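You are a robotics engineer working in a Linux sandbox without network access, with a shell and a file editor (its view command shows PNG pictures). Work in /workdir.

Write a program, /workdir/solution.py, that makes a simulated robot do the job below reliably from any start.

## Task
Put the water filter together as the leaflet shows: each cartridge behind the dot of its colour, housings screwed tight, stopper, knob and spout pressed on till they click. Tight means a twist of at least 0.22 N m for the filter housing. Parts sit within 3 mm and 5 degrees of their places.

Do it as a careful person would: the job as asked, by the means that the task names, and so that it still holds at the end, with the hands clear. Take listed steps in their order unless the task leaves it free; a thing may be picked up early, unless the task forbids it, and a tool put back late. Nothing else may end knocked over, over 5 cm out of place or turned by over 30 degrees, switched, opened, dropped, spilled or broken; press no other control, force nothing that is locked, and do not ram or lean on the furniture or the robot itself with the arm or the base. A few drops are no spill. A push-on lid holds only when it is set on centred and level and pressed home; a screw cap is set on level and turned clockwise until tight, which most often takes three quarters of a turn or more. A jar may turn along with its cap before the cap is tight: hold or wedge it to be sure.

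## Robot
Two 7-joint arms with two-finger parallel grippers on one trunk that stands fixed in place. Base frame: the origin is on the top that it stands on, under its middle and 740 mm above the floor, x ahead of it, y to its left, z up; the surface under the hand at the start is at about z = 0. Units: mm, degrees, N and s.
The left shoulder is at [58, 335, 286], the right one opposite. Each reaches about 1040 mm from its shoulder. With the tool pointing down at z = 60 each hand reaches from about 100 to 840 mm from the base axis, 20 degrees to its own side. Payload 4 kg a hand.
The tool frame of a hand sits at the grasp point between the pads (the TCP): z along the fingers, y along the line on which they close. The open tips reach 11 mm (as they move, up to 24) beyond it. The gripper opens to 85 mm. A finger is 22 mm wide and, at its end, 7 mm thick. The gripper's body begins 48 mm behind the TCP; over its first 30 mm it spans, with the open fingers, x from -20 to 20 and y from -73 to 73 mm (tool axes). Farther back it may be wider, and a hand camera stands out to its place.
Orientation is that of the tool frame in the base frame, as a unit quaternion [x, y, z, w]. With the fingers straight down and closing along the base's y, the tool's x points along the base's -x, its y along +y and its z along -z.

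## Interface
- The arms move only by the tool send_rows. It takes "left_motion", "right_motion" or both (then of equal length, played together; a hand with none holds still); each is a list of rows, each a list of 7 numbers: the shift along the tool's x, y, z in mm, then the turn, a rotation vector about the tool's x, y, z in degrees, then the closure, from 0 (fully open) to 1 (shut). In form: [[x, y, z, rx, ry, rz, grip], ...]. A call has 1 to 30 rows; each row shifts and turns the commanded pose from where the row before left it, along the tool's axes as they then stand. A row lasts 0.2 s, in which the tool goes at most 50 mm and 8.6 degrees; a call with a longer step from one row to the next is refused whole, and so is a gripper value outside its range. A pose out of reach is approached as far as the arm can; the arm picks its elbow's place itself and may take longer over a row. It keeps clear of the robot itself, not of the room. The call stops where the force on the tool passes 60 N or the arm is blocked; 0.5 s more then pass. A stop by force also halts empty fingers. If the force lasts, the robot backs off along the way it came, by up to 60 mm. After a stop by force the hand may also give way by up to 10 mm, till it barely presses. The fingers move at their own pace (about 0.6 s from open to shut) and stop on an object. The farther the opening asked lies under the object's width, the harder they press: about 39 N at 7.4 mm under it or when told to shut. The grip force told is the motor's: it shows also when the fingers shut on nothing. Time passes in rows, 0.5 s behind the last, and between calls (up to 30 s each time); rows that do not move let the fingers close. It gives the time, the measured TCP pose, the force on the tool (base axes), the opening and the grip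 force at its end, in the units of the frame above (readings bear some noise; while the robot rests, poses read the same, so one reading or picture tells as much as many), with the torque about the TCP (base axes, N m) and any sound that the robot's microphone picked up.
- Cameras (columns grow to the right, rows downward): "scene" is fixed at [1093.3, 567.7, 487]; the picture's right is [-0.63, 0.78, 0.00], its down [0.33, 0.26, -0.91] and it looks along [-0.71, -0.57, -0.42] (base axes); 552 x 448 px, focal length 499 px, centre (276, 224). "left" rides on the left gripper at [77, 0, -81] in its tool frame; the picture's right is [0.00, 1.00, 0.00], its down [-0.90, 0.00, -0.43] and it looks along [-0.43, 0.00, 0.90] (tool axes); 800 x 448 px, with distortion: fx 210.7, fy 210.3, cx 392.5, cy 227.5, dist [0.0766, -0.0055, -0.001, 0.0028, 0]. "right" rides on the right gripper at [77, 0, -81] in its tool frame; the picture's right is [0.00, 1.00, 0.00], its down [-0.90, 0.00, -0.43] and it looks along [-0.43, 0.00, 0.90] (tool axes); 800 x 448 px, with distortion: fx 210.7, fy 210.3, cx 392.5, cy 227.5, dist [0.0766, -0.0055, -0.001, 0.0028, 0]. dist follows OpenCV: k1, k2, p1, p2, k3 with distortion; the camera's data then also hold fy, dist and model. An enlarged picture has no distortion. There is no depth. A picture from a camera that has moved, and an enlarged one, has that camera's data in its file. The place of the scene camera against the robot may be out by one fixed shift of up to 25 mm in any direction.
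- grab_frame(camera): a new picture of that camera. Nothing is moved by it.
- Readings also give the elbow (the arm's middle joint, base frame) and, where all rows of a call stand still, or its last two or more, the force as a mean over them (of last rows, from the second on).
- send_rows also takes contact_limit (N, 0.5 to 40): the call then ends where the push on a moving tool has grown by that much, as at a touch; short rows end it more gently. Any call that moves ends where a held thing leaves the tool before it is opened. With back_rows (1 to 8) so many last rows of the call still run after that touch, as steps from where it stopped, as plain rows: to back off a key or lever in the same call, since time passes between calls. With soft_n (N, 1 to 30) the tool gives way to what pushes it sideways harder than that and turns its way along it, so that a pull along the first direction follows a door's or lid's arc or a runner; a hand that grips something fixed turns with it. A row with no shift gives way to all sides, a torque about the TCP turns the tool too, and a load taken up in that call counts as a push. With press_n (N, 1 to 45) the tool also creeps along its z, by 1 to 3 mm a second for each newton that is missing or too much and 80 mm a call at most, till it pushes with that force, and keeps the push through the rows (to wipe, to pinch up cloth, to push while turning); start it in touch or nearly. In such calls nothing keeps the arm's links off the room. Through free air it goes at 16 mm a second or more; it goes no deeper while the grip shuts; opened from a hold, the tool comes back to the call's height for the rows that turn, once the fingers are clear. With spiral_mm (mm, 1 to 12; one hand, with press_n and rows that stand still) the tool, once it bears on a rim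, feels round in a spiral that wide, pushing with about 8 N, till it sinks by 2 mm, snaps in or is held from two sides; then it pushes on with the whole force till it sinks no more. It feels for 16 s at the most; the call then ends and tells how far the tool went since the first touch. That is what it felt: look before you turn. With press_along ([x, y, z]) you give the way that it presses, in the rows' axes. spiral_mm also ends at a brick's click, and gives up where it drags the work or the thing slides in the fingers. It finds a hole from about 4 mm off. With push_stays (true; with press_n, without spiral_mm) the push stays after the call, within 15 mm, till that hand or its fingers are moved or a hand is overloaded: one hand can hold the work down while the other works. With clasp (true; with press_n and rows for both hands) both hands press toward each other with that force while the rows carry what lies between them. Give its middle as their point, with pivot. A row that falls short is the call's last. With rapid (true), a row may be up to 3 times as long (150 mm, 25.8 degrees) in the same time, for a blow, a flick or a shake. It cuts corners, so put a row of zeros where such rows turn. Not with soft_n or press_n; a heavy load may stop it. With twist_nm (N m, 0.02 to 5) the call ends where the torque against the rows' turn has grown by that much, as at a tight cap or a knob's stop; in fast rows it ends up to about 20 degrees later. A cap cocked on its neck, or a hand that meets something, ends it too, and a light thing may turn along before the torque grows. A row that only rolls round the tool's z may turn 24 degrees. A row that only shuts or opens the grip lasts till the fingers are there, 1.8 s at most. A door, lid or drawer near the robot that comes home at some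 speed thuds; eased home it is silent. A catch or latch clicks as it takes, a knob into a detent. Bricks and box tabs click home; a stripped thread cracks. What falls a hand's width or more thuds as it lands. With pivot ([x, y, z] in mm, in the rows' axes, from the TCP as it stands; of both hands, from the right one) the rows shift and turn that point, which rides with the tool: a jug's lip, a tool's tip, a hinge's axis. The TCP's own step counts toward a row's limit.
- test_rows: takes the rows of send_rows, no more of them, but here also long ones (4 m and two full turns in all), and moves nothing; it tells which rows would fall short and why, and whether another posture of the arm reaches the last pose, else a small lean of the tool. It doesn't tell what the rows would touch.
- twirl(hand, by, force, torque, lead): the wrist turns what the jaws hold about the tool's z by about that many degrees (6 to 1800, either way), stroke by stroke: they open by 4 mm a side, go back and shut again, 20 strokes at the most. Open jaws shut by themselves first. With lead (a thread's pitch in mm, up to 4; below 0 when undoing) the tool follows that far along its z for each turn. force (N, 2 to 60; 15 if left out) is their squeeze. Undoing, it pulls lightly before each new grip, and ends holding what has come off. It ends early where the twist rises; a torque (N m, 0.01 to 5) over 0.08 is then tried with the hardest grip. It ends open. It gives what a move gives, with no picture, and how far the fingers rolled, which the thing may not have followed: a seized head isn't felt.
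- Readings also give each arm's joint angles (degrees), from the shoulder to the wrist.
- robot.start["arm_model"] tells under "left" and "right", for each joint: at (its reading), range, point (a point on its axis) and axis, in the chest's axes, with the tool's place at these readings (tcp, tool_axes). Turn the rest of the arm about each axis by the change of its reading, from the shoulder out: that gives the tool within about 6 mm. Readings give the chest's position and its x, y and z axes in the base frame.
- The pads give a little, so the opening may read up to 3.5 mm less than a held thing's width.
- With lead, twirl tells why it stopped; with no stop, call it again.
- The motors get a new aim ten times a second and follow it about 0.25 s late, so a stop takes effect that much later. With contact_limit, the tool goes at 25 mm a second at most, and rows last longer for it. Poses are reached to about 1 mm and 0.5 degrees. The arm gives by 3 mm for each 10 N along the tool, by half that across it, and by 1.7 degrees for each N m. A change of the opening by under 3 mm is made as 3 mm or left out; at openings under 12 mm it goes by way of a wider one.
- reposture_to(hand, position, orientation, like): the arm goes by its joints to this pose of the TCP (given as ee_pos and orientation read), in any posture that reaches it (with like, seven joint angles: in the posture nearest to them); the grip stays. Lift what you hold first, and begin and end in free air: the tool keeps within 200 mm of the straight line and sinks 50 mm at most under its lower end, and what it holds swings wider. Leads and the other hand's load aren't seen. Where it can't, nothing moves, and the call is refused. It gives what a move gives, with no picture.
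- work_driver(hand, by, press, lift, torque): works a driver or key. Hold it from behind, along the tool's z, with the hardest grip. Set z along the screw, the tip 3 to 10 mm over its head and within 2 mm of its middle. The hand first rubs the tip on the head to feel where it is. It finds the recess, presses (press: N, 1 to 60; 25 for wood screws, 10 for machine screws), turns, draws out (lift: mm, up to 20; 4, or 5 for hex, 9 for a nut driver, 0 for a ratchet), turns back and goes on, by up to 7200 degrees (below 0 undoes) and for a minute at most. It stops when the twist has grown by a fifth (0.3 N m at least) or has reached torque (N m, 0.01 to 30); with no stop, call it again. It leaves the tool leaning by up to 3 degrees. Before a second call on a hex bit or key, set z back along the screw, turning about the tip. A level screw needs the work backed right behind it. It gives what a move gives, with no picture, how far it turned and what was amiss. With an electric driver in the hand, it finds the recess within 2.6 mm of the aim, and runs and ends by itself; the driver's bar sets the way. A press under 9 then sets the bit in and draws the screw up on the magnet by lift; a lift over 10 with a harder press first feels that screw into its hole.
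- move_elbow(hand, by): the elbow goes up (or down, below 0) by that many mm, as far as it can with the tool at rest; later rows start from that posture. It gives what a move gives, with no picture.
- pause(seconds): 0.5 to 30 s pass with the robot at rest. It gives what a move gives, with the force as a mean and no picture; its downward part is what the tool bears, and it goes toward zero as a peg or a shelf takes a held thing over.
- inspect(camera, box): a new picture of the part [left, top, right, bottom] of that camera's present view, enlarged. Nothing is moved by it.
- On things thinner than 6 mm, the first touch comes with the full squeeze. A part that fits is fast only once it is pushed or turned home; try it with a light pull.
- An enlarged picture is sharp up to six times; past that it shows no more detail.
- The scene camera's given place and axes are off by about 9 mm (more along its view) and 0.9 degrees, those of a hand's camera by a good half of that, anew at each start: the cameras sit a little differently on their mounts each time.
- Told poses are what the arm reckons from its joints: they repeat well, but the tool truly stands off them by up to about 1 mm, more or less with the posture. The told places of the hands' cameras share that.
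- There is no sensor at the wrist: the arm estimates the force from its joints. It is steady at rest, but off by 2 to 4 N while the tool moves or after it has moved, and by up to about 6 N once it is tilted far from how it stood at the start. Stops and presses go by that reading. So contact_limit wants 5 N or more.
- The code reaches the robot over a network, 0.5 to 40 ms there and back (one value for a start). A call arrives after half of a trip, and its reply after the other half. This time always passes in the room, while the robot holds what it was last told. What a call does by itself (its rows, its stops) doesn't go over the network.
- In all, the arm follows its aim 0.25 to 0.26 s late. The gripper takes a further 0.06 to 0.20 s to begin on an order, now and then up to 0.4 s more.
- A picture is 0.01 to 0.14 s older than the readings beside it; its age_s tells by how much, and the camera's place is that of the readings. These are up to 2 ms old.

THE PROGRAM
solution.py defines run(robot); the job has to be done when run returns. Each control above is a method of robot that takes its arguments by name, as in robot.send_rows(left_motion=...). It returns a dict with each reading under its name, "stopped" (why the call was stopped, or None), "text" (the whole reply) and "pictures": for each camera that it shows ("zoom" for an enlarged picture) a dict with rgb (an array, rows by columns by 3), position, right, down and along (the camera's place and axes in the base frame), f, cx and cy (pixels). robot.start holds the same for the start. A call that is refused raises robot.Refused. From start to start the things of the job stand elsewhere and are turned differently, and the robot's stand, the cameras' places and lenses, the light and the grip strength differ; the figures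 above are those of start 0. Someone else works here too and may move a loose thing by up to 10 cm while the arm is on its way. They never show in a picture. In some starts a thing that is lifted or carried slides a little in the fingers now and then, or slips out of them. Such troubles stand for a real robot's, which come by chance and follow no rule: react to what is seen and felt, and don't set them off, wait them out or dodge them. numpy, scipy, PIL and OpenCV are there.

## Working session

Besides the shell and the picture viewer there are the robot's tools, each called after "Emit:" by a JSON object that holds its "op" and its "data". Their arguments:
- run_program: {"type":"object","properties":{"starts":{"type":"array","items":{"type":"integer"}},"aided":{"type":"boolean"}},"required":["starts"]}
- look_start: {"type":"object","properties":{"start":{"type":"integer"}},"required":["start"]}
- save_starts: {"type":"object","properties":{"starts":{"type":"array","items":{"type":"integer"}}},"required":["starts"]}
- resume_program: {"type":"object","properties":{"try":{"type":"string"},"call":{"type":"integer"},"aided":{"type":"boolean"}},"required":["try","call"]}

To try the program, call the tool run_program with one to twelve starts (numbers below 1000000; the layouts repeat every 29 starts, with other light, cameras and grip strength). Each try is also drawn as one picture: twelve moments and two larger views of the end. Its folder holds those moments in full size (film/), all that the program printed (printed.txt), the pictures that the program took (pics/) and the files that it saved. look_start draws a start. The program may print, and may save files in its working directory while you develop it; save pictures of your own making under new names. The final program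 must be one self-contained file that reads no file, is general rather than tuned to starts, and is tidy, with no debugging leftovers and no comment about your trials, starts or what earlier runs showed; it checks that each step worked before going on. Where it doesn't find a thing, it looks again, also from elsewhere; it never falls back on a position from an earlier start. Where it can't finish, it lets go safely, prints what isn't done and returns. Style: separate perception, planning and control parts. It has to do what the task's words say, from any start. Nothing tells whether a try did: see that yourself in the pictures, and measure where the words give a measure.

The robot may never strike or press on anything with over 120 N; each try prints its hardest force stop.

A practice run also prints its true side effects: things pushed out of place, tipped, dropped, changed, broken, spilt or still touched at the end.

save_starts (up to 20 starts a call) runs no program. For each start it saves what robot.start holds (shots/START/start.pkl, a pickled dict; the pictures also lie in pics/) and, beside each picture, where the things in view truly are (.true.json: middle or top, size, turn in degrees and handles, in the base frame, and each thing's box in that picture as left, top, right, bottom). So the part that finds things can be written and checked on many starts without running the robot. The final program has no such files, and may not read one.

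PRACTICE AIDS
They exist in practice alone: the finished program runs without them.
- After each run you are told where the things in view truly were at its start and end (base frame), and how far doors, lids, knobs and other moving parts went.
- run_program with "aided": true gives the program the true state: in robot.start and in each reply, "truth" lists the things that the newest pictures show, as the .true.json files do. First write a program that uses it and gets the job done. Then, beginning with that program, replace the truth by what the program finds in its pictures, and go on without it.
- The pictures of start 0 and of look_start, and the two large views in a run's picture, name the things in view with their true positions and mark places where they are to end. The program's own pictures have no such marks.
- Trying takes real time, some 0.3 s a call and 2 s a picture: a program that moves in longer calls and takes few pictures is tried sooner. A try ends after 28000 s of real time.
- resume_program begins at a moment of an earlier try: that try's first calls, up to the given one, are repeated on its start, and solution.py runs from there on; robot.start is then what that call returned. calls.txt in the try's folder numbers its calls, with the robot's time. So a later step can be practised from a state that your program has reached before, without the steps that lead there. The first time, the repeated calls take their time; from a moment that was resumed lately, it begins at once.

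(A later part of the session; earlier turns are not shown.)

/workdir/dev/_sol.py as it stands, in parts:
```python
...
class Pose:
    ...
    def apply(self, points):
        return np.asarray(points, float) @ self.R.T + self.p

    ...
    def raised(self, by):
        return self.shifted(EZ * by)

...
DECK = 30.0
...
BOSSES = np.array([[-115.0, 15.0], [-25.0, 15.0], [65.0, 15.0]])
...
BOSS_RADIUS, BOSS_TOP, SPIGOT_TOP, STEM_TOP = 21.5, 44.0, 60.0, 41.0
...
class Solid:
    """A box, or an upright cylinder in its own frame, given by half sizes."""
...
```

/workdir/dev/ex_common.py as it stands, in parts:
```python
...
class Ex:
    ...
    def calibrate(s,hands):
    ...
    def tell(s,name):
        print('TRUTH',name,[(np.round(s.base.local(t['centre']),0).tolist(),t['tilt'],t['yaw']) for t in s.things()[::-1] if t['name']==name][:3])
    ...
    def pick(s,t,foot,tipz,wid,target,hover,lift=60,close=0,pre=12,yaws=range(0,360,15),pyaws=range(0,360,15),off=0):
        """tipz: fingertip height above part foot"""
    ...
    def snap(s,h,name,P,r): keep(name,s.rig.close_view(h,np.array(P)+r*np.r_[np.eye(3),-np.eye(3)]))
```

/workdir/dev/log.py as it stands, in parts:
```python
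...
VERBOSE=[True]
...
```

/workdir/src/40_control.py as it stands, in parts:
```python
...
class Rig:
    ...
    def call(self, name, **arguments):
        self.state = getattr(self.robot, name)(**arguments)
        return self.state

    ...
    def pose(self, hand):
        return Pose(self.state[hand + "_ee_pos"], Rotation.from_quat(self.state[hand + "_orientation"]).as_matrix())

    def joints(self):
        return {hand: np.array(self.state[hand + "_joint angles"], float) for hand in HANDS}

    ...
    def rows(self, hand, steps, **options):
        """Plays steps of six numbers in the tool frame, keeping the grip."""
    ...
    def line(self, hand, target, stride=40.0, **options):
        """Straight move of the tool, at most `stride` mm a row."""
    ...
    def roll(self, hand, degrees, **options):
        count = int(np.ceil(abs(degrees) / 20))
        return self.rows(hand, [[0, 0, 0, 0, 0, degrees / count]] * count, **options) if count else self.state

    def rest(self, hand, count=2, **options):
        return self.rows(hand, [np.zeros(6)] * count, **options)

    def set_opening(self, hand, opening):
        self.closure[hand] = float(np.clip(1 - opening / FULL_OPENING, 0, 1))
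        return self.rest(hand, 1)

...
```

```bash
cd /workdir; cat dev/log.py dev/ex_common.py dev/ex_tail.py dev/ex.sh dev/pr.sh dev/lib.py; sh dev/pr.sh 1 260 | tail -80
```

```text
# ---- development logging ----
import time as _time, pickle as _pickle
np.set_printoptions(precision=2,suppress=True,linewidth=170)
_call=Rig.call
VERBOSE=[True]
def _logged(self,name,**a):
    self.ncalls=getattr(self,'ncalls',0)
    r=_call(self,name,**a)
    h=a.get('hand') or ('left' if 'left_motion' in a else 'right')
    extra={k[:60]:v for k,v in r.items() if k not in('pictures','text','truth','time','stopped') and not k.startswith(('left_','right_','chest','stopped in','hardest','stops so')) and 'joints allow' not in k}
    opts={k:(np.round(v,2).tolist() if isinstance(v,(list,float)) else v) for k,v in a.items() if k not in('hand','left_motion','right_motion','position','orientation','like')}
    if VERBOSE[0] or extra or r['stopped'] or opts:
        print(f"  {r['time']:.0f} {name[:4]} {h[0]} {r[h+'_ee_pos']} F{r[h+'_contact_force']} Mz{r[h+'_moment'][2]} w{r[h+'_gripper_width']}/{r[h+'_gripper_force']}",opts or '',(r['stopped'] or '')[:110],extra or '')
    if 'truth' in r: self.truth=r['truth']
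    return r
Rig.call=_logged
def keep(name,view):
    if view is None: print('no view',name);return
    cv2.imwrite(name+'.png',view.rgb[...,::-1].astype(np.uint8))
    _pickle.dump(dict(rgb=view.rgb.astype(np.uint8),hand=view.hand,tool=(view.tool.p,view.tool.R),opening=view.opening,told=(view.told.p,view.told.R),pose=(view.pose.p,view.pose.R),focal=view.focal,centre=view.centre,dist=view.dist),open(name+'.pkl','wb'))

PARK=np.array([0,-25,0,95,0,100,0.])
class Ex:
    def __init__(s,robot):
        s.rig=Rig(robot);s.robot=robot;s.extra=[]
        s.base=find_base(list(s.rig.lenses.values()))
        s.extra=[Solid(s.base@Pose([50,250,135]),(320,170,135)),Solid(Pose([0,0,70]),(2000,2000,70))]
    def planner(s,h): return Planner(s.rig.arms,s.rig.joints(),h,room_solids(s.base)+s.extra)
    def travel(s,h,q,sp=None):
        t=_time.time();r=s.planner(h).route(q,hand_spheres(min(s.rig.width(h),85)) if sp is None else sp)
        if _time.time()-t>1: print('route',h,None if r is None else len(r),round(_time.time()-t,2))
        if r is None: raise Trouble('no route')
        for v in r:
            if s.rig.swing(h,v)['stopped']: raise Trouble('stopped')
    def park(s,h):
        q=PARK.copy();q[6]=s.rig.joints()[h][6];s.travel(h,q)
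    def best(s,h,cands,sp=None,need=3):
        P=s.planner(h);out=[]
        for c in cands:
            if sp is not None and P.hand_clearance(c,sp).min()<need: continue
            r=P.posture(c)
            if r: out.append((r[0],r[1],c))
        if not out: raise Trouble('no posture')
        return min(out,key=lambda o:o[0])[1:]
    def calibrate(s,hands):
        sights=[];s.wide=[]
        corners=np.array([[x,y,DECK] for x in(-190,190) for y in(-90,90)])
        for h in hands:
            s.park(HANDS[1-HANDS.index(h)]);used=[]
            for leg in ([(0,300),(-110,280),(-40,175),(110,175)],[(0,300),(40,175)]):
                c=[[Pose(s.base.apply([x,-60,z]),tool_down(y)) for x,z in leg] for y in range(0,360,15) if all(abs((y-u+180)%360-180)>=135 for u in used)]
                q,c=s.best(h,c,hand_spheres(85),10);used.append(heading(c[0].R[:,0])-180);s.travel(h,q)
                for P in c:
                    s.rig.line(h,P)
                    v=s.rig.close_view(h,s.base.apply(corners));m=sight_marks(v,s.base,P.p[2]>200);sights+=m;print('marks',len(m),end=' ')
                    s.base,s.rig.offsets=adjust(sights,s.base)
                    if P.p[2]>200: s.wide.append(s.rig.wide_view(h))
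        s.base,s.rig.offsets=adjust(sights,s.base)
        print('base',s.base.p,heading(s.base.R[:,0]),{h:(o.p,rotvec(o.R)) for h,o in s.rig.offsets.items()})
        for i,v in enumerate(s.wide): v.pose=v.told@s.rig.offsets[v.hand];keep(f'wide{i}',v)
        s.truthworld()
    def things(s):
        return s.robot.grab_frame(camera='scene').get('truth',[])+s.robot.grab_frame(camera='left').get('truth',[])
    def truthworld(s,skip=None):
        s.T={}
        for t in s.robot.start['truth']+s.things() if not hasattr(s,'T0') else s.things():
            if not any(np.linalg.norm(np.array(t['centre'])-u['centre'])<8 for u in s.T.get(t['name'],[])): s.T.setdefault(t['name'],[]).append(t)
        s.T0=1;s.extra=[]
        for n,l in s.T.items():
            for t in l:
                P=Pose(t['centre'],turn(EZ,t['yaw']));h=np.array(t['size'])/2
                if skip is not None and np.linalg.norm(P.p-skip)<5: continue
                if n=='filter leaflet': s.extra+=leaflet_solids(P@Pose([0,-96.5,-133]))
                elif t['tilt']>45: s.extra.append(Solid(P,(65,65 if 'spout' in n else 32,30)))
                else: s.extra.append(Solid(P,h,n not in('small block','ribbed board','filter spout')))
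    def look(s,h,name,P,r,dist,pitch,yaws=range(0,360,15)):
        P=np.array(P,float)
        q,c=s.best(h,[[Pose(P,tool_down(y,pitch)).backed(dist)] for y in yaws],hand_spheres(85),15);s.travel(h,q)
        keep(name,s.rig.close_view(h,P+r*np.r_[np.eye(3),-np.eye(3)]))

    def tell(s,name):
        print('TRUTH',name,[(np.round(s.base.local(t['centre']),0).tolist(),t['tilt'],t['yaw']) for t in s.things()[::-1] if t['name']==name][:3])
    def arm_for(s,picks,places):
        for h in (getattr(s,'h','left'),*HANDS):
            P=s.planner(h);P.stranger=P.stranger[:1]
            if any(P.posture(c) for c in picks[::2]) and any(P.posture(c) for c in places[::2]):
                if h!=getattr(s,'h','left'):
                    s.park(HANDS[1-HANDS.index(h)])
                s.h=h;return h
        raise Trouble('no arm')
    def pick(s,t,foot,tipz,wid,target,hover,lift=60,close=0,pre=12,yaws=range(0,360,15),pyaws=range(0,360,15),off=0):
        """tipz: fingertip height above part foot"""
        s.truthworld(np.array(t['centre']));V=VERBOSE[0];VERBOSE[0]=False
        hz=tipz+fingertip(wid)
        G=lambda P,y:Pose(np.array(P)+[0,0,hz],tool_down(y))@Pose([0,off,0])
        picks=[[G(foot,y).raised(lift),G(foot,y)] for y in yaws]
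        places=[[G(target,y).raised(hover),G(target,y)] for y in pyaws]
        h=s.arm_for(picks,places)
        q,c=s.best(h,picks,hand_spheres(min(wid+pre,85)),1);s.rig.set_opening(h,wid+pre);s.travel(h,q)
        s.rig.line(h,c[1].raised(8));VERBOSE[0]=V;s.rig.line(h,c[1],4);s.rig.set_opening(h,close);s.rig.rest(h)
        s.rig.line(h,c[1].raised(15),5);VERBOSE[0]=False;s.rig.line(h,c[0],25)
        q,c=s.best(h,places,hand_spheres(wid+6),0.5)
        s.travel(h,q,np.vstack([hand_spheres(wid),[[0,0,hz-30,30]]]));s.rig.line(h,c[0]);VERBOSE[0]=V
        s.rig.rest(h)
        return h,c[1]
    def snap(s,h,name,P,r): keep(name,s.rig.close_view(h,np.array(P)+r*np.r_[np.eye(3),-np.eye(3)]))
def run(robot):
    e=Ex(robot);VERBOSE[0]=False;rig=e.rig
    e.calibrate(['right','left']);VERBOSE[0]=True
    B=e.base
    for n,tg,foot,tipz,wid,dz,eng in[('tap knob',TAP_STEM,0,6,29,0,11),('drain stopper',DRAIN_HOLE,11,15,18,-11,11)]:
        print('=====',n);t=e.T[n][0]
        h,S=e.pick(t,[*t['centre'][:2],foot],tipz,wid,B.apply([*tg,DECK+dz]),45)
        print('seat',S.p);e.tell(n);e.snap(h,n[-4:]+'_held',rig.pose(h).p-[0,0,30],45)
        rig.line(h,S.raised(eng+4),10)
        rig.line(h,S.raised(-2),2,contact_limit=8);e.tell(n)
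        rig.rest(h,6,press_n=15);rig.rest(h,6,press_n=30);rig.rest(h,6,press_n=45);e.tell(n)
        rig.set_opening(h,wid+10);rig.line(h,S.raised(60));e.tell(n);e.snap(h,n[-4:]+'_done',B.apply([*tg,40]),30)
    rings=list(e.T['sealing ring'])
    for i,(t,close) in enumerate(zip(rings,(54,51,0))):
        print('===== ring',close)
        h,S=e.pick(t,[*t['centre'][:2],17],-1.5 if close else -2,56,B.apply([*BOSSES[i],DECK+3]),55,close=close,pre=10,yaws=[t['yaw'],t['yaw']+180])
        print('seat',S.p);e.tell('sealing ring');e.snap(h,f'ring{i}_held',rig.pose(h).p-[0,0,35],50)
        rig.line(h,S.raised(16),10);rig.line(h,S,2,contact_limit=6)
        rig.set_opening(h,66);rig.line(h,S.raised(70));e.tell('sealing ring');e.snap(h,f'ring{i}_done',B.apply([*BOSSES[i],40]),40)
cd /workdir; cat src/[0-4]*.py dev/log.py dev/ex_common.py dev/ex_tail.py > solution.py; python3 -c "import ast;ast.parse(open('solution.py').read())"
cd /workdir; for d in $(ls -d runs/* | tail -${1:-1}); do echo "## $d"; cut -c1-${2:-260} $d/printed.txt; done
import glob,pickle,sys,numpy as np,cv2
_src=''.join(open(f).read() for f in sorted(glob.glob('/workdir/src/[0-9]*.py')))
import types,linecache
_m=types.ModuleType('sol');sys.modules['sol']=_m
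open('/workdir/dev/_sol.py','w').write(_src)
exec(compile(_src,'/workdir/dev/_sol.py','exec'),_m.__dict__)
globals().update({k:v for k,v in _m.__dict__.items() if not k.startswith('__')})
from mont import mont
np.set_printoptions(precision=2,suppress=True,linewidth=170)
def loadv(f,off=None):
    d=pickle.load(open(f if f.endswith('.pkl') else f+'.pkl','rb'));R=d['told'][1]
    pic=dict(rgb=d['rgb'],position=d['told'][0],right=R[:,0],down=R[:,1],along=R[:,2],f=d['focal'][0],fy=d['focal'][1],cx=d['centre'][0],cy=d['centre'][1],dist=d['dist'])
    v=View(pic,d['hand'],Pose(*d['tool']),d['opening'],Pose(np.zeros(3)))
    v.pose=Pose(*d['pose']) if off is None else v.told@off
    return v
def bgr(a,g=.8): return (255*(np.clip(a,0,255)/255.)**g)[...,::-1].astype(np.uint8).copy()
def sideplan(v,pose,xr,zr,res,step=10):
    """plane through the axis of pose facing the camera, with grid"""
    z=pose.z;x=unit(np.cross(z,v.pose.p-pose.p));return gridplan(v,Pose(pose.p,np.c_[x,z,np.cross(x,z)]),xr,zr,res,step)
def gridplan(v,F,xr,zr,res,step=10):
    c=F@Pose([np.mean(xr),np.mean(zr),0]);im=bgr(v.plan(c,((xr[1]-xr[0])/2,(zr[1]-zr[0])/2),res))[::-1].copy()
    for a in range(int(np.ceil(xr[0]/step))*step,xr[1],step):
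        for b in range(int(np.ceil(zr[0]/step))*step,zr[1],step):
            cv2.circle(im,(int(round((a-xr[0])/res)),int(round((zr[1]-b)/res))),1,(0,0,255) if a==0 or b==0 else (0,255,0),-1)
    return im
## runs/008_start17
marks 4 marks 5 marks 5 marks 2 marks 5 marks 3 marks 5 marks 5 marks 5 marks 4 marks 5 marks 5 base [378.48 117.08   0.02] -134.98069183014198 {'left': (array([0.67, 5.85, 7.25]), array([ 0.75, -0.76,  0.03])), 'right': (array([  3.73,   2.65, -12.53]), array
===== tap knob
  54 send l [343.9, 237.6, 30.2] F[0.5, -0.6, 0.5] Mz-0.11 w41.2/0.0   
  55 send l [343.9, 237.6, 30.2] F[0.2, -0.5, 0.5] Mz-0.12 w28.7/38.2   
  56 send l [343.9, 237.6, 30.2] F[0.3, -0.4, 0.5] Mz-0.11 w28.7/37.9   
  58 send l [344.2, 238.2, 45.8] F[-0.8, 0.2, 0.7] Mz0.0 w28.7/38.1   
  63 send l [258.0, 46.6, 105.0] F[-0.5, -0.3, 0.1] Mz-0.03 w28.7/38.0   
seat [257.59  47.03  60.3 ]
TRUTH tap knob [([135.0, -36.0, 86.0], 0, -19.0), ([135.0, -36.0, 86.0], 0, -19.0)]
  64 send l [257.8, 47.6, 75.0] F[-0.8, 0.4, 1.1] Mz-0.01 w28.7/38.0   
  67 send l [258.0, 46.3, 61.3] F[-0.4, -0.5, 1.9] Mz-0.12 w28.7/37.7 {'contact_limit': 8} stopped in row 9 (left hand): the force on the tool changed by as much as was asked; the commanded pose now li 
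TRUTH tap knob [([135.0, -36.0, 42.0], 1, -19.0), ([135.0, -36.0, 42.0], 1, -19.0)]
  69 send l [258.2, 46.0, 61.1] F[-0.6, 0.6, 14.0] Mz-0.16 w28.7/38.0 {'press_n': 15}  
  71 send l [258.1, 46.3, 60.1] F[-2.4, 3.0, 27.6] Mz-0.15 w28.7/38.0 {'press_n': 30}  {'heard': 'snap'}
  72 send l [258.4, 45.6, 53.6] F[-2.6, 4.5, 43.6] Mz0.0 w28.7/37.5 {'press_n': 45}  
TRUTH tap knob [([135.0, -36.0, 41.0], 0, -20.0), ([135.0, -36.0, 41.0], 0, -20.0)]
  74 send l [258.3, 45.7, 53.5] F[-1.0, 0.1, 1.1] Mz-0.09 w38.9/0.1   
  75 send l [256.7, 48.4, 104.9] F[-0.4, 0.2, -0.5] Mz-0.09 w38.9/0.0   
TRUTH tap knob [([135.0, -36.0, 41.0], 0, -20.0), ([135.0, -36.0, 41.0], 0, -20.0)]
===== drain stopper
  87 send r [154.6, 176.9, 50.7] F[0.5, -0.9, 2.3] Mz0.08 w30.7/0.1   
  88 send r [154.5, 176.9, 50.8] F[0.3, -0.9, 2.7] Mz0.09 w17.7/37.7   
  89 send r [154.5, 176.9, 50.8] F[0.4, -0.9, 2.7] Mz0.09 w17.7/37.7   
  90 send r [155.0, 177.2, 66.3] F[1.8, 1.6, -0.5] Mz-0.02 w17.7/37.9   
route right 3 2.07
  103 send r [397.7, 197.0, 103.8] F[-0.1, 0.8, 0.5] Mz0.16 w17.1/37.8   
seat [397.54 196.99  58.97]
TRUTH drain stopper [([-70.0, -43.0, 76.0], 0, -148.0), ([-70.0, -43.0, 76.0], 0, -148.0)]
  104 send r [397.9, 197.1, 73.8] F[0.6, 0.1, 1.3] Mz0.14 w17.1/37.4   
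  106 send r [397.2, 196.9, 62.4] F[1.4, 1.3, 2.8] Mz0.11 w17.1/38.3 {'contact_limit': 8} stopped in row 9 (right hand): the force on the tool changed by as much as was asked; the commanded pose now l 
TRUTH drain stopper [([-70.0, -43.0, 35.0], 0, -148.0), ([-70.0, -43.0, 35.0], 0, -148.0)]
  108 send r [397.2, 197.3, 62.2] F[-1.4, -3.2, 14.6] Mz0.11 w17.1/38.2 {'press_n': 15}  
  110 send r [397.0, 196.9, 60.9] F[-5.4, -10.1, 29.7] Mz0.08 w17.1/38.6 {'press_n': 30}  {'heard': 'snap'}
  112 send r [398.5, 199.2, 54.4] F[-7.3, -13.3, 45.7] Mz0.1 w17.7/37.7 {'press_n': 45}  
TRUTH drain stopper [([-70.0, -43.0, 34.0], 0, -148.0), ([-70.0, -43.0, 34.0], 0, -148.0)]
  113 send r [398.5, 199.1, 54.3] F[1.7, 1.0, 1.7] Mz0.08 w28.4/0.1   
  114 send r [396.5, 194.7, 89.3] F[0.7, 0.3, -0.1] Mz0.1 w28.4/0.0   
TRUTH drain stopper [([-70.0, -43.0, 34.0], 0, -148.0), ([-70.0, -43.0, 34.0], 0, -148.0)]
===== ring 54
Traceback (most recent call last):
  File "solution.py", line 832, in run
    h,S=e.pick(t,[*t['centre'][:2],17],-1.5 if close else -2,56,B.apply([*BOSSES[i],DECK+3]),55,close=close,pre=10,yaws=[t['yaw'],t['yaw']+180])
        ~~~~~~^^^^^^^^^^^^^^^^^^^^^^^^^^^^^^^^^^^^^^^^^^^^^^^^^^^^^^^^^^^^^^^^^^^^^^^^^^^^^^^^^^^^^^^^^^^^^^^^^^^^^^^^^^^^^^^^^^^^^^^^^^^^^^^^^^
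  File "solution.py", line 809, in pick
    q,c=s.best(h,picks,hand_spheres(min(wid+pre,85)),1);s.rig.set_opening(h,wid+pre);s.travel(h,q)
        ~~~~~~^^^^^^^^^^^^^^^^^^^^^^^^^^^^^^^^^^^^^^^^^
  File "solution.py", line 753, in best
    if not out: raise Trouble('no posture')
                ^^^^^^^^^^^^^^^^^^^^^^^^^^^
<run_path>.Trouble: no posture
```

```bash
cd /workdir; ls runs/007_start6 runs/007_start10 runs/008_start17; grep -n "commanded pose now" -r runs/008_start17/calls.txt | head -3; head -c 1500 runs/008_start17/calls.txt; cat dev/mont.py; sed -n 1,40p dev/layouts.txt | cut -c1-400; nproc; free -g
```

```text
runs/007_start10:
calls.txt
cart0.pkl
cart0.png
cart1.pkl
cart1.png
film
film.png
hous0.pkl
hous0.png
hous1.pkl
hous1.png
knob0.pkl
knob0.png
knob1.pkl
knob1.png
lie0.pkl
lie0.png
lie1.pkl
lie1.png
mast.pkl
mast.png
open0.pkl
open0.png
open30.pkl
open30.png
open60.pkl
open60.png
pics
printed.txt
ring0.pkl
ring0.png
ring1.pkl
ring1.png
solution.py
spout0.pkl
spout0.png
spout1.pkl
spout1.png
stop0.pkl
stop0.png
stop1.pkl
stop1.png
wide0.pkl
wide0.png
wide1.pkl
wide1.png
wide2.pkl
wide2.png
wide3.pkl
wide3.png
wide4.pkl
wide4.png
wide5.pkl
wide5.png

runs/007_start6:
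calls.txt
cart0.pkl
cart0.png
cart1.pkl
cart1.png
film
film.png
hous0.pkl
hous0.png
hous1.pkl
hous1.png
knob0.pkl
knob0.png
knob1.pkl
knob1.png
lie0.pkl
lie0.png
lie1.pkl
lie1.png
mast.pkl
mast.png
open0.pkl
open0.png
open30.pkl
open30.png
open60.pkl
open60.png
pics
printed.txt
ring0.pkl
ring0.png
ring1.pkl
ring1.png
solution.py
spout0.pkl
spout0.png
spout1.pkl
spout1.png
stop0.pkl
stop0.png
stop1.pkl
stop1.png
wide0.pkl
wide0.png
wide1.pkl
wide1.png
wide2.pkl
wide2.png
wide3.pkl
wide3.png
wide4.pkl
wide4.png
wide5.pkl
wide5.png

runs/008_start17:
calls.txt
film
film.png
knob_done.pkl
knob_done.png
knob_held.pkl
knob_held.png
pics
pper_done.pkl
pper_done.png
pper_held.pkl
pper_held.png
printed.txt
solution.py
wide0.pkl
wide0.png
wide1.pkl
wide1.png
wide2.pkl
wide2.png
wide3.pkl
wide3.png
wide4.pkl
wide4.png
wide5.pkl
wide5.png
1 3.8 s reposture_to
2 7.8 s reposture_to
3 8.5 s send_rows
4 8.5 s inspect
5 8.8 s grab_frame
6 10.2 s send_rows
7 10.2 s inspect
8 10.5 s grab_frame
9 12.0 s send_rows
10 12.0 s inspect
11 13.7 s send_rows
12 13.7 s inspect
13 17.0 s send_rows
14 20.3 s reposture_to
15 21.1 s send_rows
16 21.1 s inspect
17 21.5 s grab_frame
18 22.8 s send_rows
19 22.8 s inspect
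20 25.0 s reposture_to
21 28.9 s reposture_to
22 32.5 s reposture_to
23 33.2 s send_rows
24 33.3 s inspect
25 33.7 s grab_frame
26 35.0 s send_rows
27 35.0 s inspect
28 35.6 s grab_frame
29 37.0 s send_rows
30 37.0 s inspect
31 39.0 s send_rows
32 39.0 s inspect
33 41.7 s reposture_to
34 44.6 s send_rows
35 45.4 s send_rows
36 45.4 s inspect
37 46.1 s grab_frame
38 47.4 s send_rows
39 47.4 s inspect
40 48.7 s grab_frame
41 48.7 s grab_frame
42 48.7 s grab_frame
43 48.8 s grab_frame
44 50.6 s send_rows
45 52.2 s reposture_to
46 53.1 s send_rows
47 54.1 s send_rows
48 55.4 s send_rows
49 56.3 s send_rows
50 57.6 s send_rows
51 58.5 s send_rows
52 61.6 s reposture_to
53 62.3 s send_rows
54 63.3 s send_rows
55 63.3 s grab_frame
56 63.3 s grab_frame
57 63.4 s inspect
58 64.5 s send_rows
59 67.1 s send_rows
60 67.1 s grab_frame
61 67.2 s grab_frame
62 68.9 s send_rows
63 70.6 s send_rows
64 72.3 s send_rows
65 72.3 s grab_frame
66 72.4 s grab_frame
67 73.7 s send_rows
68 74.7 s send_rows
69 74.7 s grab_frame
70 74.7 s grab_frame
71 74.7 s inspect
72 74.8 s grab_frame
73 74.8 s grab_frame
74 77.2 s reposture_to
75 79.3 s reimport sys,cv2,numpy as np
def mont(files,out,cols,scale=1.0,labels=None):
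    ims=[cv2.imread(f) if isinstance(f,str) else f for f in files]
    ims=[cv2.resize(i,None,fx=scale,fy=scale,interpolation=cv2.INTER_AREA if scale<1 else cv2.INTER_CUBIC) for i in ims]
    h=max(i.shape[0] for i in ims);w=max(i.shape[1] for i in ims)
    rows=(len(ims)+cols-1)//cols
    M=np.zeros((rows*h,cols*w,3),np.uint8)
    for k,i in enumerate(ims):
        r,c=divmod(k,cols);M[r*h:r*h+i.shape[0],c*w:c*w+i.shape[1]]=i
        l=labels[k] if labels else (files[k][-28:] if isinstance(files[k],str) else str(k))
        cv2.putText(M,str(l),(c*w+4,r*h+16),0,0.5,(0,255,255),1,cv2.LINE_AA)
    cv2.imwrite(out,M)
if __name__=='__main__':
    mont(sys.argv[4:],sys.argv[1],int(sys.argv[2]),float(sys.argv[3]))
== 0 scene [1093.3  567.7  487. ] 498.8 L [426.0, 172.2, 358.1] R [434.6, -150.9, 279.8] chest [0.0, 0.1, 285.8]
    black cartridge [598.0, -168.0, 44.0] [36.0, 34.0, 88.0] 3.0 0 [0.0, 88.0] 
    drain stopper [489.0, 180.0, 25.0] [18.0, 18.0, 29.0] -165.0 0 [11.0, 40.0] 
    filter housing [281.0, 85.0, 62.0] [57.0, 57.0, 124.0] -175.0 0 [0.0, 124.0] 
    filter housing [278.0, -100.0, 62.0] [57.0, 57.0, 124.0] 168.0 0 [0.0, 124.0] 
    filter housing [136.0, 45.0, 27.0] [57.0, 57.0, 124.0] -14.0 91 [-2.0, 57.0] 
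    filter leaflet [473.0, -309.0, 133.0] [420.0, 193.0, 265.0] -180.0 0 [0.0, 265.0] 
    filter spout [404.0, 158.0, 73.0] [66.0, 32.0, 124.0] -165.0 0 [11.0, 135.0] 
    orange cartridge [831.0, -52.0, 44.0] [36.0, 34.0, 88.0] 169.0 0 [0.0, 88.0] 
    ribbed board [676.0, 110.0, 9.0] [230.0, 80.0, 17.0] -175.0 0 [0.0, 17.0] 
    sealing ring [753.0, 117.0, 19.0] [56.0, 56.0, 4.0] -175.0 0 [17.0, 21.0] 
    sealing ring [676.0, 110.0, 19.0] [56.0, 56.0, 4.0] -175.0 0 [17.0, 21.0] 
    sealing ring [598.0, 102.0, 19.0] [56.0, 56.0, 4.0] -175.0 0 [17.0, 21.0] 
    small block [455.0, 171.0, 11.0] [120.0, 70.0, 22.0] -165.0 0 [0.0, 22.0] 
    tap knob [463.0, 73.0, 11.0] [29.0, 29.0, 21.0] -66.0 0 [0.0, 21.0] 
    white cartridge [722.0, -59.0, 44.0] [36.0, 34.0, 88.0] -173.0 0 [0.0, 88.0] 
== 1 scene [-630.9  183.3  480.6] 615.4 L [420.9, 184.5, 361.8] R [414.3, -198.8, 356.1] chest [-0.0, 0.0, 285.9]
    black cartridge [735.0, -112.0, 44.0] [36.0, 34.0, 88.0] 8.0 0 [0.0, 88.0] 
    drain stopper [341.0, 106.0, 25.0] [18.0, 18.0, 29.0] 173.0 0 [11.0, 40.0] 
    filter housing [278.0, 10.0, 62.0] [57.0, 57.0, 124.0] 164.0 0 [0.0, 124.0] 
    filter housing [274.0, -84.0, 62.0] [57.0, 57.0, 124.0] 175.0 0 [0.0, 124.0] 
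    filter housing [155.0, -1.0, 62.0] [57.0, 57.0, 124.0] -148.0 0 [0.0, 124.0] 
    filter leaflet [451.0, -265.0, 133.0] [420.0, 193.0, 265.0] -170.0 0 [0.0, 265.0] 
    filter spout [254.0, 118.0, 73.0] [66.0, 32.0, 124.0] 173.0 0 [11.0, 135.0] 
    orange cartridge [934.0, 83.0, 44.0] [36.0, 34.0, 88.0] -131.0 0 [0.0, 88.0] 
    sealing ring [762.0, 109.0, 19.0] [56.0, 56.0, 4.0] -175.0 0 [17.0, 21.0] 
    sealing ring [684.0, 102.0, 19.0] [56.0, 56.0, 4.0] -175.0 0 [17.0, 21.0] 
    sealing ring [606.0, 96.0, 19.0] [56.0, 56.0, 4.0] -175.0 0 [17.0, 21.0] 
    small block [306.0, 111.0, 11.0] [120.0, 70.0, 22.0] 173.0 0 [0.0, 22.0] 
    tap knob [499.0, 91.0, 11.0] [29.0, 29.0, 21.0] 54.0 0 [0.0, 21.0] 
    white cartridge [714.0, -39.0, 44.0] [36.0, 34.0, 88.0] -172.0 0 [0.0, 88.0] 
== 2 scene [-350.8  272.5  465.3] 578.8 L [411.3, 205.5, 265.9] R [438.9, -140.1, 325.6] chest [-0.2, -0.1, 285.8]
    black cartridge [740.0, -94.0, 44.0] [36.0, 34.0, 88.0] -162.0 0 [0.0, 88.0] 
    drain stopper [420.0, 217.0, 25.0] [18.0, 18.0, 29.0] -142.0 0 [11.0, 40.0] 
    filter housing [256.0, 45.0, 62.0] [57.0, 57.0, 124.0] 177.0 0 [0.0, 124.0] 
    filter housing [265.0, -92.0, 62.0] [57.0, 57.0, 124.0] -167.0 0 [0.0, 124.0] 
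    filter housing [139.0, -56.0, 27.0] [57.0, 57.0, 124.0] -78.0 91 [-2.0, 57.0] 
    filter leaflet [448.0, -263.0, 133.0] [420.0, 193.0, 265.0] -179.0 0 [0.0, 265.0] 
    filter spout [352.0, 163.0, 73.0] [66.0, 32.0, 124.0] -142.0 0 [11.0, 135.0] 
    orange cartridge [893.0, -47.0, 44.0] [36.0, 34.0, 88.0] 1.0 0 [0.0, 88.0] 
2
               total        used        free      shared  buff/cache   available
Mem:               3           0           3           0           0           3
Swap:              0           0           0
```

```bash
cd /workdir; python3 dev/mont.py dev/o/m.png 3 0.55 runs/007_start6/{ring0,ring1,cart0,cart1,hous0,hous1,spout0,spout1,knob1}.png
```

```text
(no output)
```

View /workdir/dev/o/m.png

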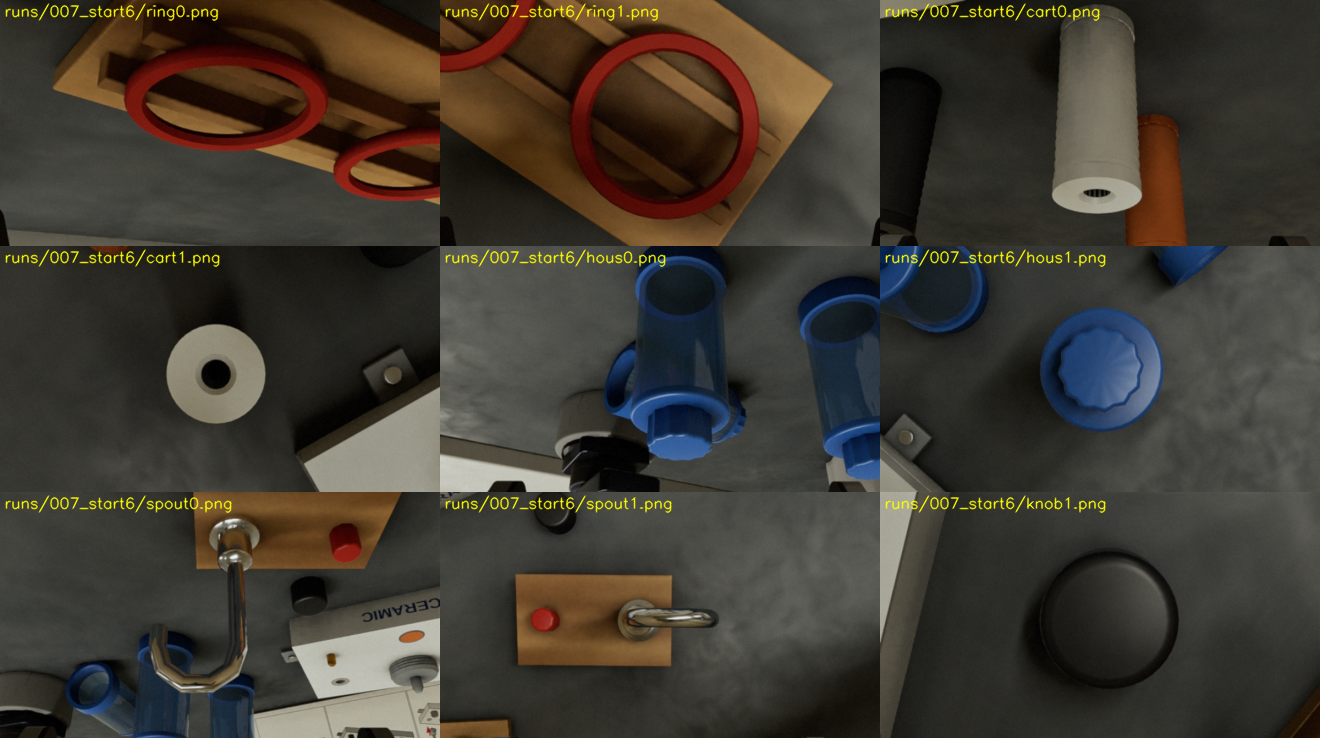

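```bash
cd /workdir; python3 - <<'E'
import re
s=open('dev/ex_common.py').read()
s=s.replace("elif t['tilt']>45:","elif n=='ribbed board': s.extra.append(Solid(P.raised(-4.5),(115,40,4)))\n                elif t['tilt']>45:")
open('dev/ex_common.py','w').write(s)
s=open('dev/log.py').read()
s=s.replace("(r['stopped'] or '')[:110]","(r['stopped'] or '')[:230].replace('the force on the tool changed by as much as was asked','TOUCH')")
open('dev/log.py','w').write(s)
E
cat > dev/ex_tail.py <<'E'
def run(robot):
    import traceback
    e=Ex(robot);VERBOSE[0]=False;rig=e.rig
    e.calibrate(['right','left']);VERBOSE[0]=True
    B=e.base
    def tr(f,*a):
        try: f(*a)
        except Exception: traceback.print_exc(limit=-2)
    rings=list(e.T['sealing ring']);T=dict(e.T)
    def ring(i,t,close):
        print('===== ring',close)
        h,S=e.pick(t,[*t['centre'][:2],17],-1.0,56,B.apply([*BOSSES[i],DECK+2]),55,close=close,pre=10,yaws=[t['yaw'],t['yaw']+180])
        print('seat',S.p);e.tell('sealing ring');e.snap(h,f'ring{i}_held',rig.pose(h).p-[0,0,25],50)
        rig.line(h,S.raised(16),10);rig.line(h,S,2,contact_limit=6);e.tell('sealing ring')
        rig.set_opening(h,66);rig.line(h,S.raised(70));e.tell('sealing ring');e.snap(h,f'ring{i}_done',B.apply([*BOSSES[i],40]),40)
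    for i,(t,close) in enumerate(zip(rings,(54,51,0))): tr(ring,i,t,close)
    def cart(i,n):
        print('=====',n);t=T[n][0]
        h,S=e.pick(t,[*t['centre'][:2],0],62,35,B.apply([*BOSSES[i],BOSS_TOP]),45,lift=130,pre=16)
        print('seat',S.p);e.tell(n);e.snap(h,f'cart{i}_held',rig.pose(h).p-[0,0,50],60)
        rig.line(h,S.raised(20),10);rig.line(h,S.raised(-4),2,contact_limit=8);e.tell(n)
        rig.rest(h,5,press_n=12);e.tell(n);rig.rest(h,5,press_n=25);e.tell(n)
        rig.set_opening(h,48);rig.line(h,S.raised(70));e.tell(n);e.snap(h,f'cart{i}_done',B.apply([*BOSSES[i],80]),60)
    for i,n in enumerate(('white cartridge','black cartridge','orange cartridge')): tr(cart,i,n)
    def hous(i,t):
        n='filter housing';print('=====',n,i)
        h,S=e.pick(t,[*t['centre'][:2],0],109.5,34,B.apply([*BOSSES[i],DECK+4]),115,lift=150,pre=16)
        print('seat',S.p);e.tell(n);e.snap(h,f'hous{i}_held',rig.pose(h).p-[0,0,70],70)
        rig.line(h,S.raised(95),10,contact_limit=8);rig.line(h,S.raised(20),10,contact_limit=8);rig.line(h,S.raised(-4),2,contact_limit=8);e.tell(n)
        rig.rest(h,4,press_n=8);e.tell(n)
        if i==0:
            for k in range(3):
                r=rig.call('twirl',hand=h,by=720,force=40,torque=0.35,lead=3);print(r['text'][-500:]);e.tell(n)
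                if r['stopped']: break
            rig.closure[h]=0.5;rig.aim[h]=rig.pose(h)
        else:
            for k in range(8):
                q7=rig.joints()[h][6];print('q7',q7,rig.arms[h].signs[6],rig.arms[h].low[6],rig.arms[h].high[6])
                if q7*rig.arms[h].signs[6]>60:
                    rig.set_opening(h,46);rig.roll(h,-210);rig.set_opening(h,0)
                r=rig.rows(h,[[0,0,0,0,0,9]]*10,press_n=8,twist_nm=0.35*i);e.tell(n)
                if r['stopped']: break
        rig.set_opening(h,48);rig.line(h,S.raised(50));e.tell(n);e.snap(h,f'hous{i}_done',B.apply([*BOSSES[i],80]),70)
    for i,t in enumerate(T['filter housing']): tr(hous,i,t)
E
sh dev/ex.sh
```

```text
(no output)
```

Emit:
{"op": "run_program", "data": {"starts": [17], "aided": true}}

```text
start 17: the program ran to its end; ended at 437 s after 357 calls; force stops 0; side effects: none; picture: runs/009_start17/film.png
truly, at the start (base frame, mm): sealing ring middle [390.0, 407.0, 19.0], turned -142.0 degrees; white cartridge middle [488.0, 344.0, 44.0], turned -126.0 degrees; sealing ring middle [328.0, 359.0, 19.0], turned -142.0 degrees; black cartridge middle [563.0, 264.0, 44.0], turned -113.0 degrees; sealing ring middle [266.0, 311.0, 19.0], turned -142.0 degrees; orange cartridge middle [507.0, 431.0, 44.0], turned 177.0 degrees; filter housing middle [115.0, -13.0, 62.0], turned -142.0 degrees; filter housing middle [239.0, -78.0, 62.0], turned -143.0 degrees; filter housing middle [91.0, -119.0, 62.0], turned -158.0 degrees; filter spout middle [114.0, 100.0, 73.0], turned -118.0 degrees; drain stopper middle [155.0, 177.0, 25.0], turned -118.0 degrees; tap knob middle [344.0, 238.0, 11.0], turned 11.0 degrees; filter leaflet middle [456.0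, -142.0, 133.0], turned -145.0 degrees; small block middle [139.0, 146.0, 11.0], turned -118.0 degrees; ribbed board middle [328.0, 359.0, 9.0], turned -142.0 degrees
truly, at the end (base frame, mm): sealing ring middle [390.0, 406.0, 19.0], turned -142.0 degrees; white cartridge middle [471.0, 188.0, 88.0], turned -154.0 degrees; sealing ring middle [328.0, 358.0, 19.0], turned -142.0 degrees; black cartridge middle [407.0, 124.0, 88.0], turned -143.0 degrees; sealing ring middle [266.0, 311.0, 19.0], turned -142.0 degrees; orange cartridge middle [343.0, 60.0, 88.0], turned 103.0 degrees; filter housing middle [470.0, 187.0, 96.0], turned -67.0 degrees; filter housing middle [407.0, 124.0, 99.0], turned -9.0 degrees; filter housing middle [343.0, 60.0, 99.0], turned -113.0 degrees; filter spout middle [114.0, 100.0, 73.0], turned -118.0 degrees; drain stopper middle [155.0, 177.0, 25.0], turned -118.0 degrees; tap knob middle [344.0, 238.0, 11.0], turned 11.0 degrees; filter leaflet middle [456.0, -142.0, 133.0], turned -145.0 degrees; small block middle [139.0, 146.0, 11.0], turned -118.0 degrees; ribbed board middle [328.0, 359.0, 9.0], turned -142.0 degrees
ow's line, as far along as the tool got 
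TRUTH filter housing [([66.0, 15.0, 102.0], 0, -113.0), ([-25.0, 15.0, 99.0], 0, -9.0), ([-114.0, 16.0, 96.0], 0, -67.0)]
  382 send l [342.8, 60.1, 173.1] F[-4.7, 2.6, 7.8] Mz-0.07 w33.1/37.4 {'press_n': 8}  
TRUTH filter housing [([66.0, 15.0, 102.0], 0, -113.0), ([-25.0, 15.0, 99.0], 0, -9.0), ([-114.0, 16.0, 96.0], 0, -67.0)]
q7 145.0 1.0 -175.0 175.0
  391 send l [343.5, 60.0, 169.8] F[-3.0, 2.2, 8.6] Mz-0.01 w33.6/37.7 {'press_n': 8, 'twist_nm': 0.7}  
TRUTH filter housing [([66.0, 15.0, 101.0], 0, 157.0), ([-25.0, 15.0, 99.0], 0, -9.0), ([-114.0, 16.0, 96.0], 0, -67.0)]
q7 56.0 1.0 -175.0 175.0
  394 send l [343.5, 60.1, 169.1] F[-2.0, 1.7, 7.3] Mz-0.06 w33.6/37.9 {'press_n': 8, 'twist_nm': 0.7}  
TRUTH filter housing [([66.0, 15.0, 101.0], 0, 66.0), ([-25.0, 15.0, 99.0], 0, -9.0), ([-114.0, 16.0, 96.0], 0, -67.0)]
q7 126.7 1.0 -175.0 175.0
  404 send l [343.5, 59.9, 169.9] F[-3.8, 1.9, 9.2] Mz0.04 w33.6/37.4 {'press_n': 8, 'twist_nm': 0.7}  
TRUTH filter housing [([66.0, 15.0, 101.0], 0, 132.0), ([-25.0, 15.0, 99.0], 0, -9.0), ([-114.0, 16.0, 96.0], 0, -67.0)]
q7 34.9 1.0 -175.0 175.0
  407 send l [343.4, 60.1, 168.9] F[-2.4, 1.2, 5.0] Mz0.03 w33.6/37.6 {'press_n': 8, 'twist_nm': 0.7}  
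TRUTH filter housing [([66.0, 15.0, 100.0], 0, 42.0), ([-25.0, 15.0, 99.0], 0, -9.0), ([-114.0, 16.0, 96.0], 0, -67.0)]
q7 104.3 1.0 -175.0 175.0
  416 send l [343.2, 59.9, 169.4] F[-0.6, 2.5, 8.6] Mz-0.02 w33.6/37.6 {'press_n': 8, 'twist_nm': 0.7}  
TRUTH filter housing [([66.0, 15.0, 100.0], 0, 65.0), ([-25.0, 15.0, 99.0], 0, -9.0), ([-114.0, 16.0, 96.0], 0, -67.0)]
q7 5.7 1.0 -175.0 175.0
  419 send l [343.5, 60.6, 168.5] F[-1.1, 3.3, 5.8] Mz-0.06 w33.6/37.6 {'press_n': 8, 'twist_nm': 0.7}  
TRUTH filter housing [([66.0, 15.0, 100.0], 0, -25.0), ([-25.0, 15.0, 99.0], 0, -9.0), ([-114.0, 16.0, 96.0], 0, -67.0)]
q7 75.5 1.0 -175.0 175.0
  429 send l [343.3, 59.8, 168.5] F[-2.6, 0.6, 8.9] Mz-0.03 w33.6/37.3 {'press_n': 8, 'twist_nm': 0.7}  
TRUTH filter housing [([66.0, 15.0, 100.0], 0, -23.0), ([-25.0, 15.0, 99.0], 0, -9.0), ([-114.0, 16.0, 96.0], 0, -67.0)]
q7 -23.5 1.0 -175.0 175.0
  432 send l [343.5, 60.3, 167.6] F[-3.4, 3.3, 8.7] Mz-0.03 w33.6/37.4 {'press_n': 8, 'twist_nm': 0.7}  
TRUTH filter housing [([66.0, 15.0, 99.0], 0, -114.0), ([-25.0, 15.0, 99.0], 0, -9.0), ([-114.0, 16.0, 96.0], 0, -67.0)]
TRUTH filter housing [([66.0, 15.0, 99.0], 0, -113.0), ([-25.0, 15.0, 99.0], 0, -9.0), ([-114.0, 16.0, 96.0], 0, -67.0)]
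```

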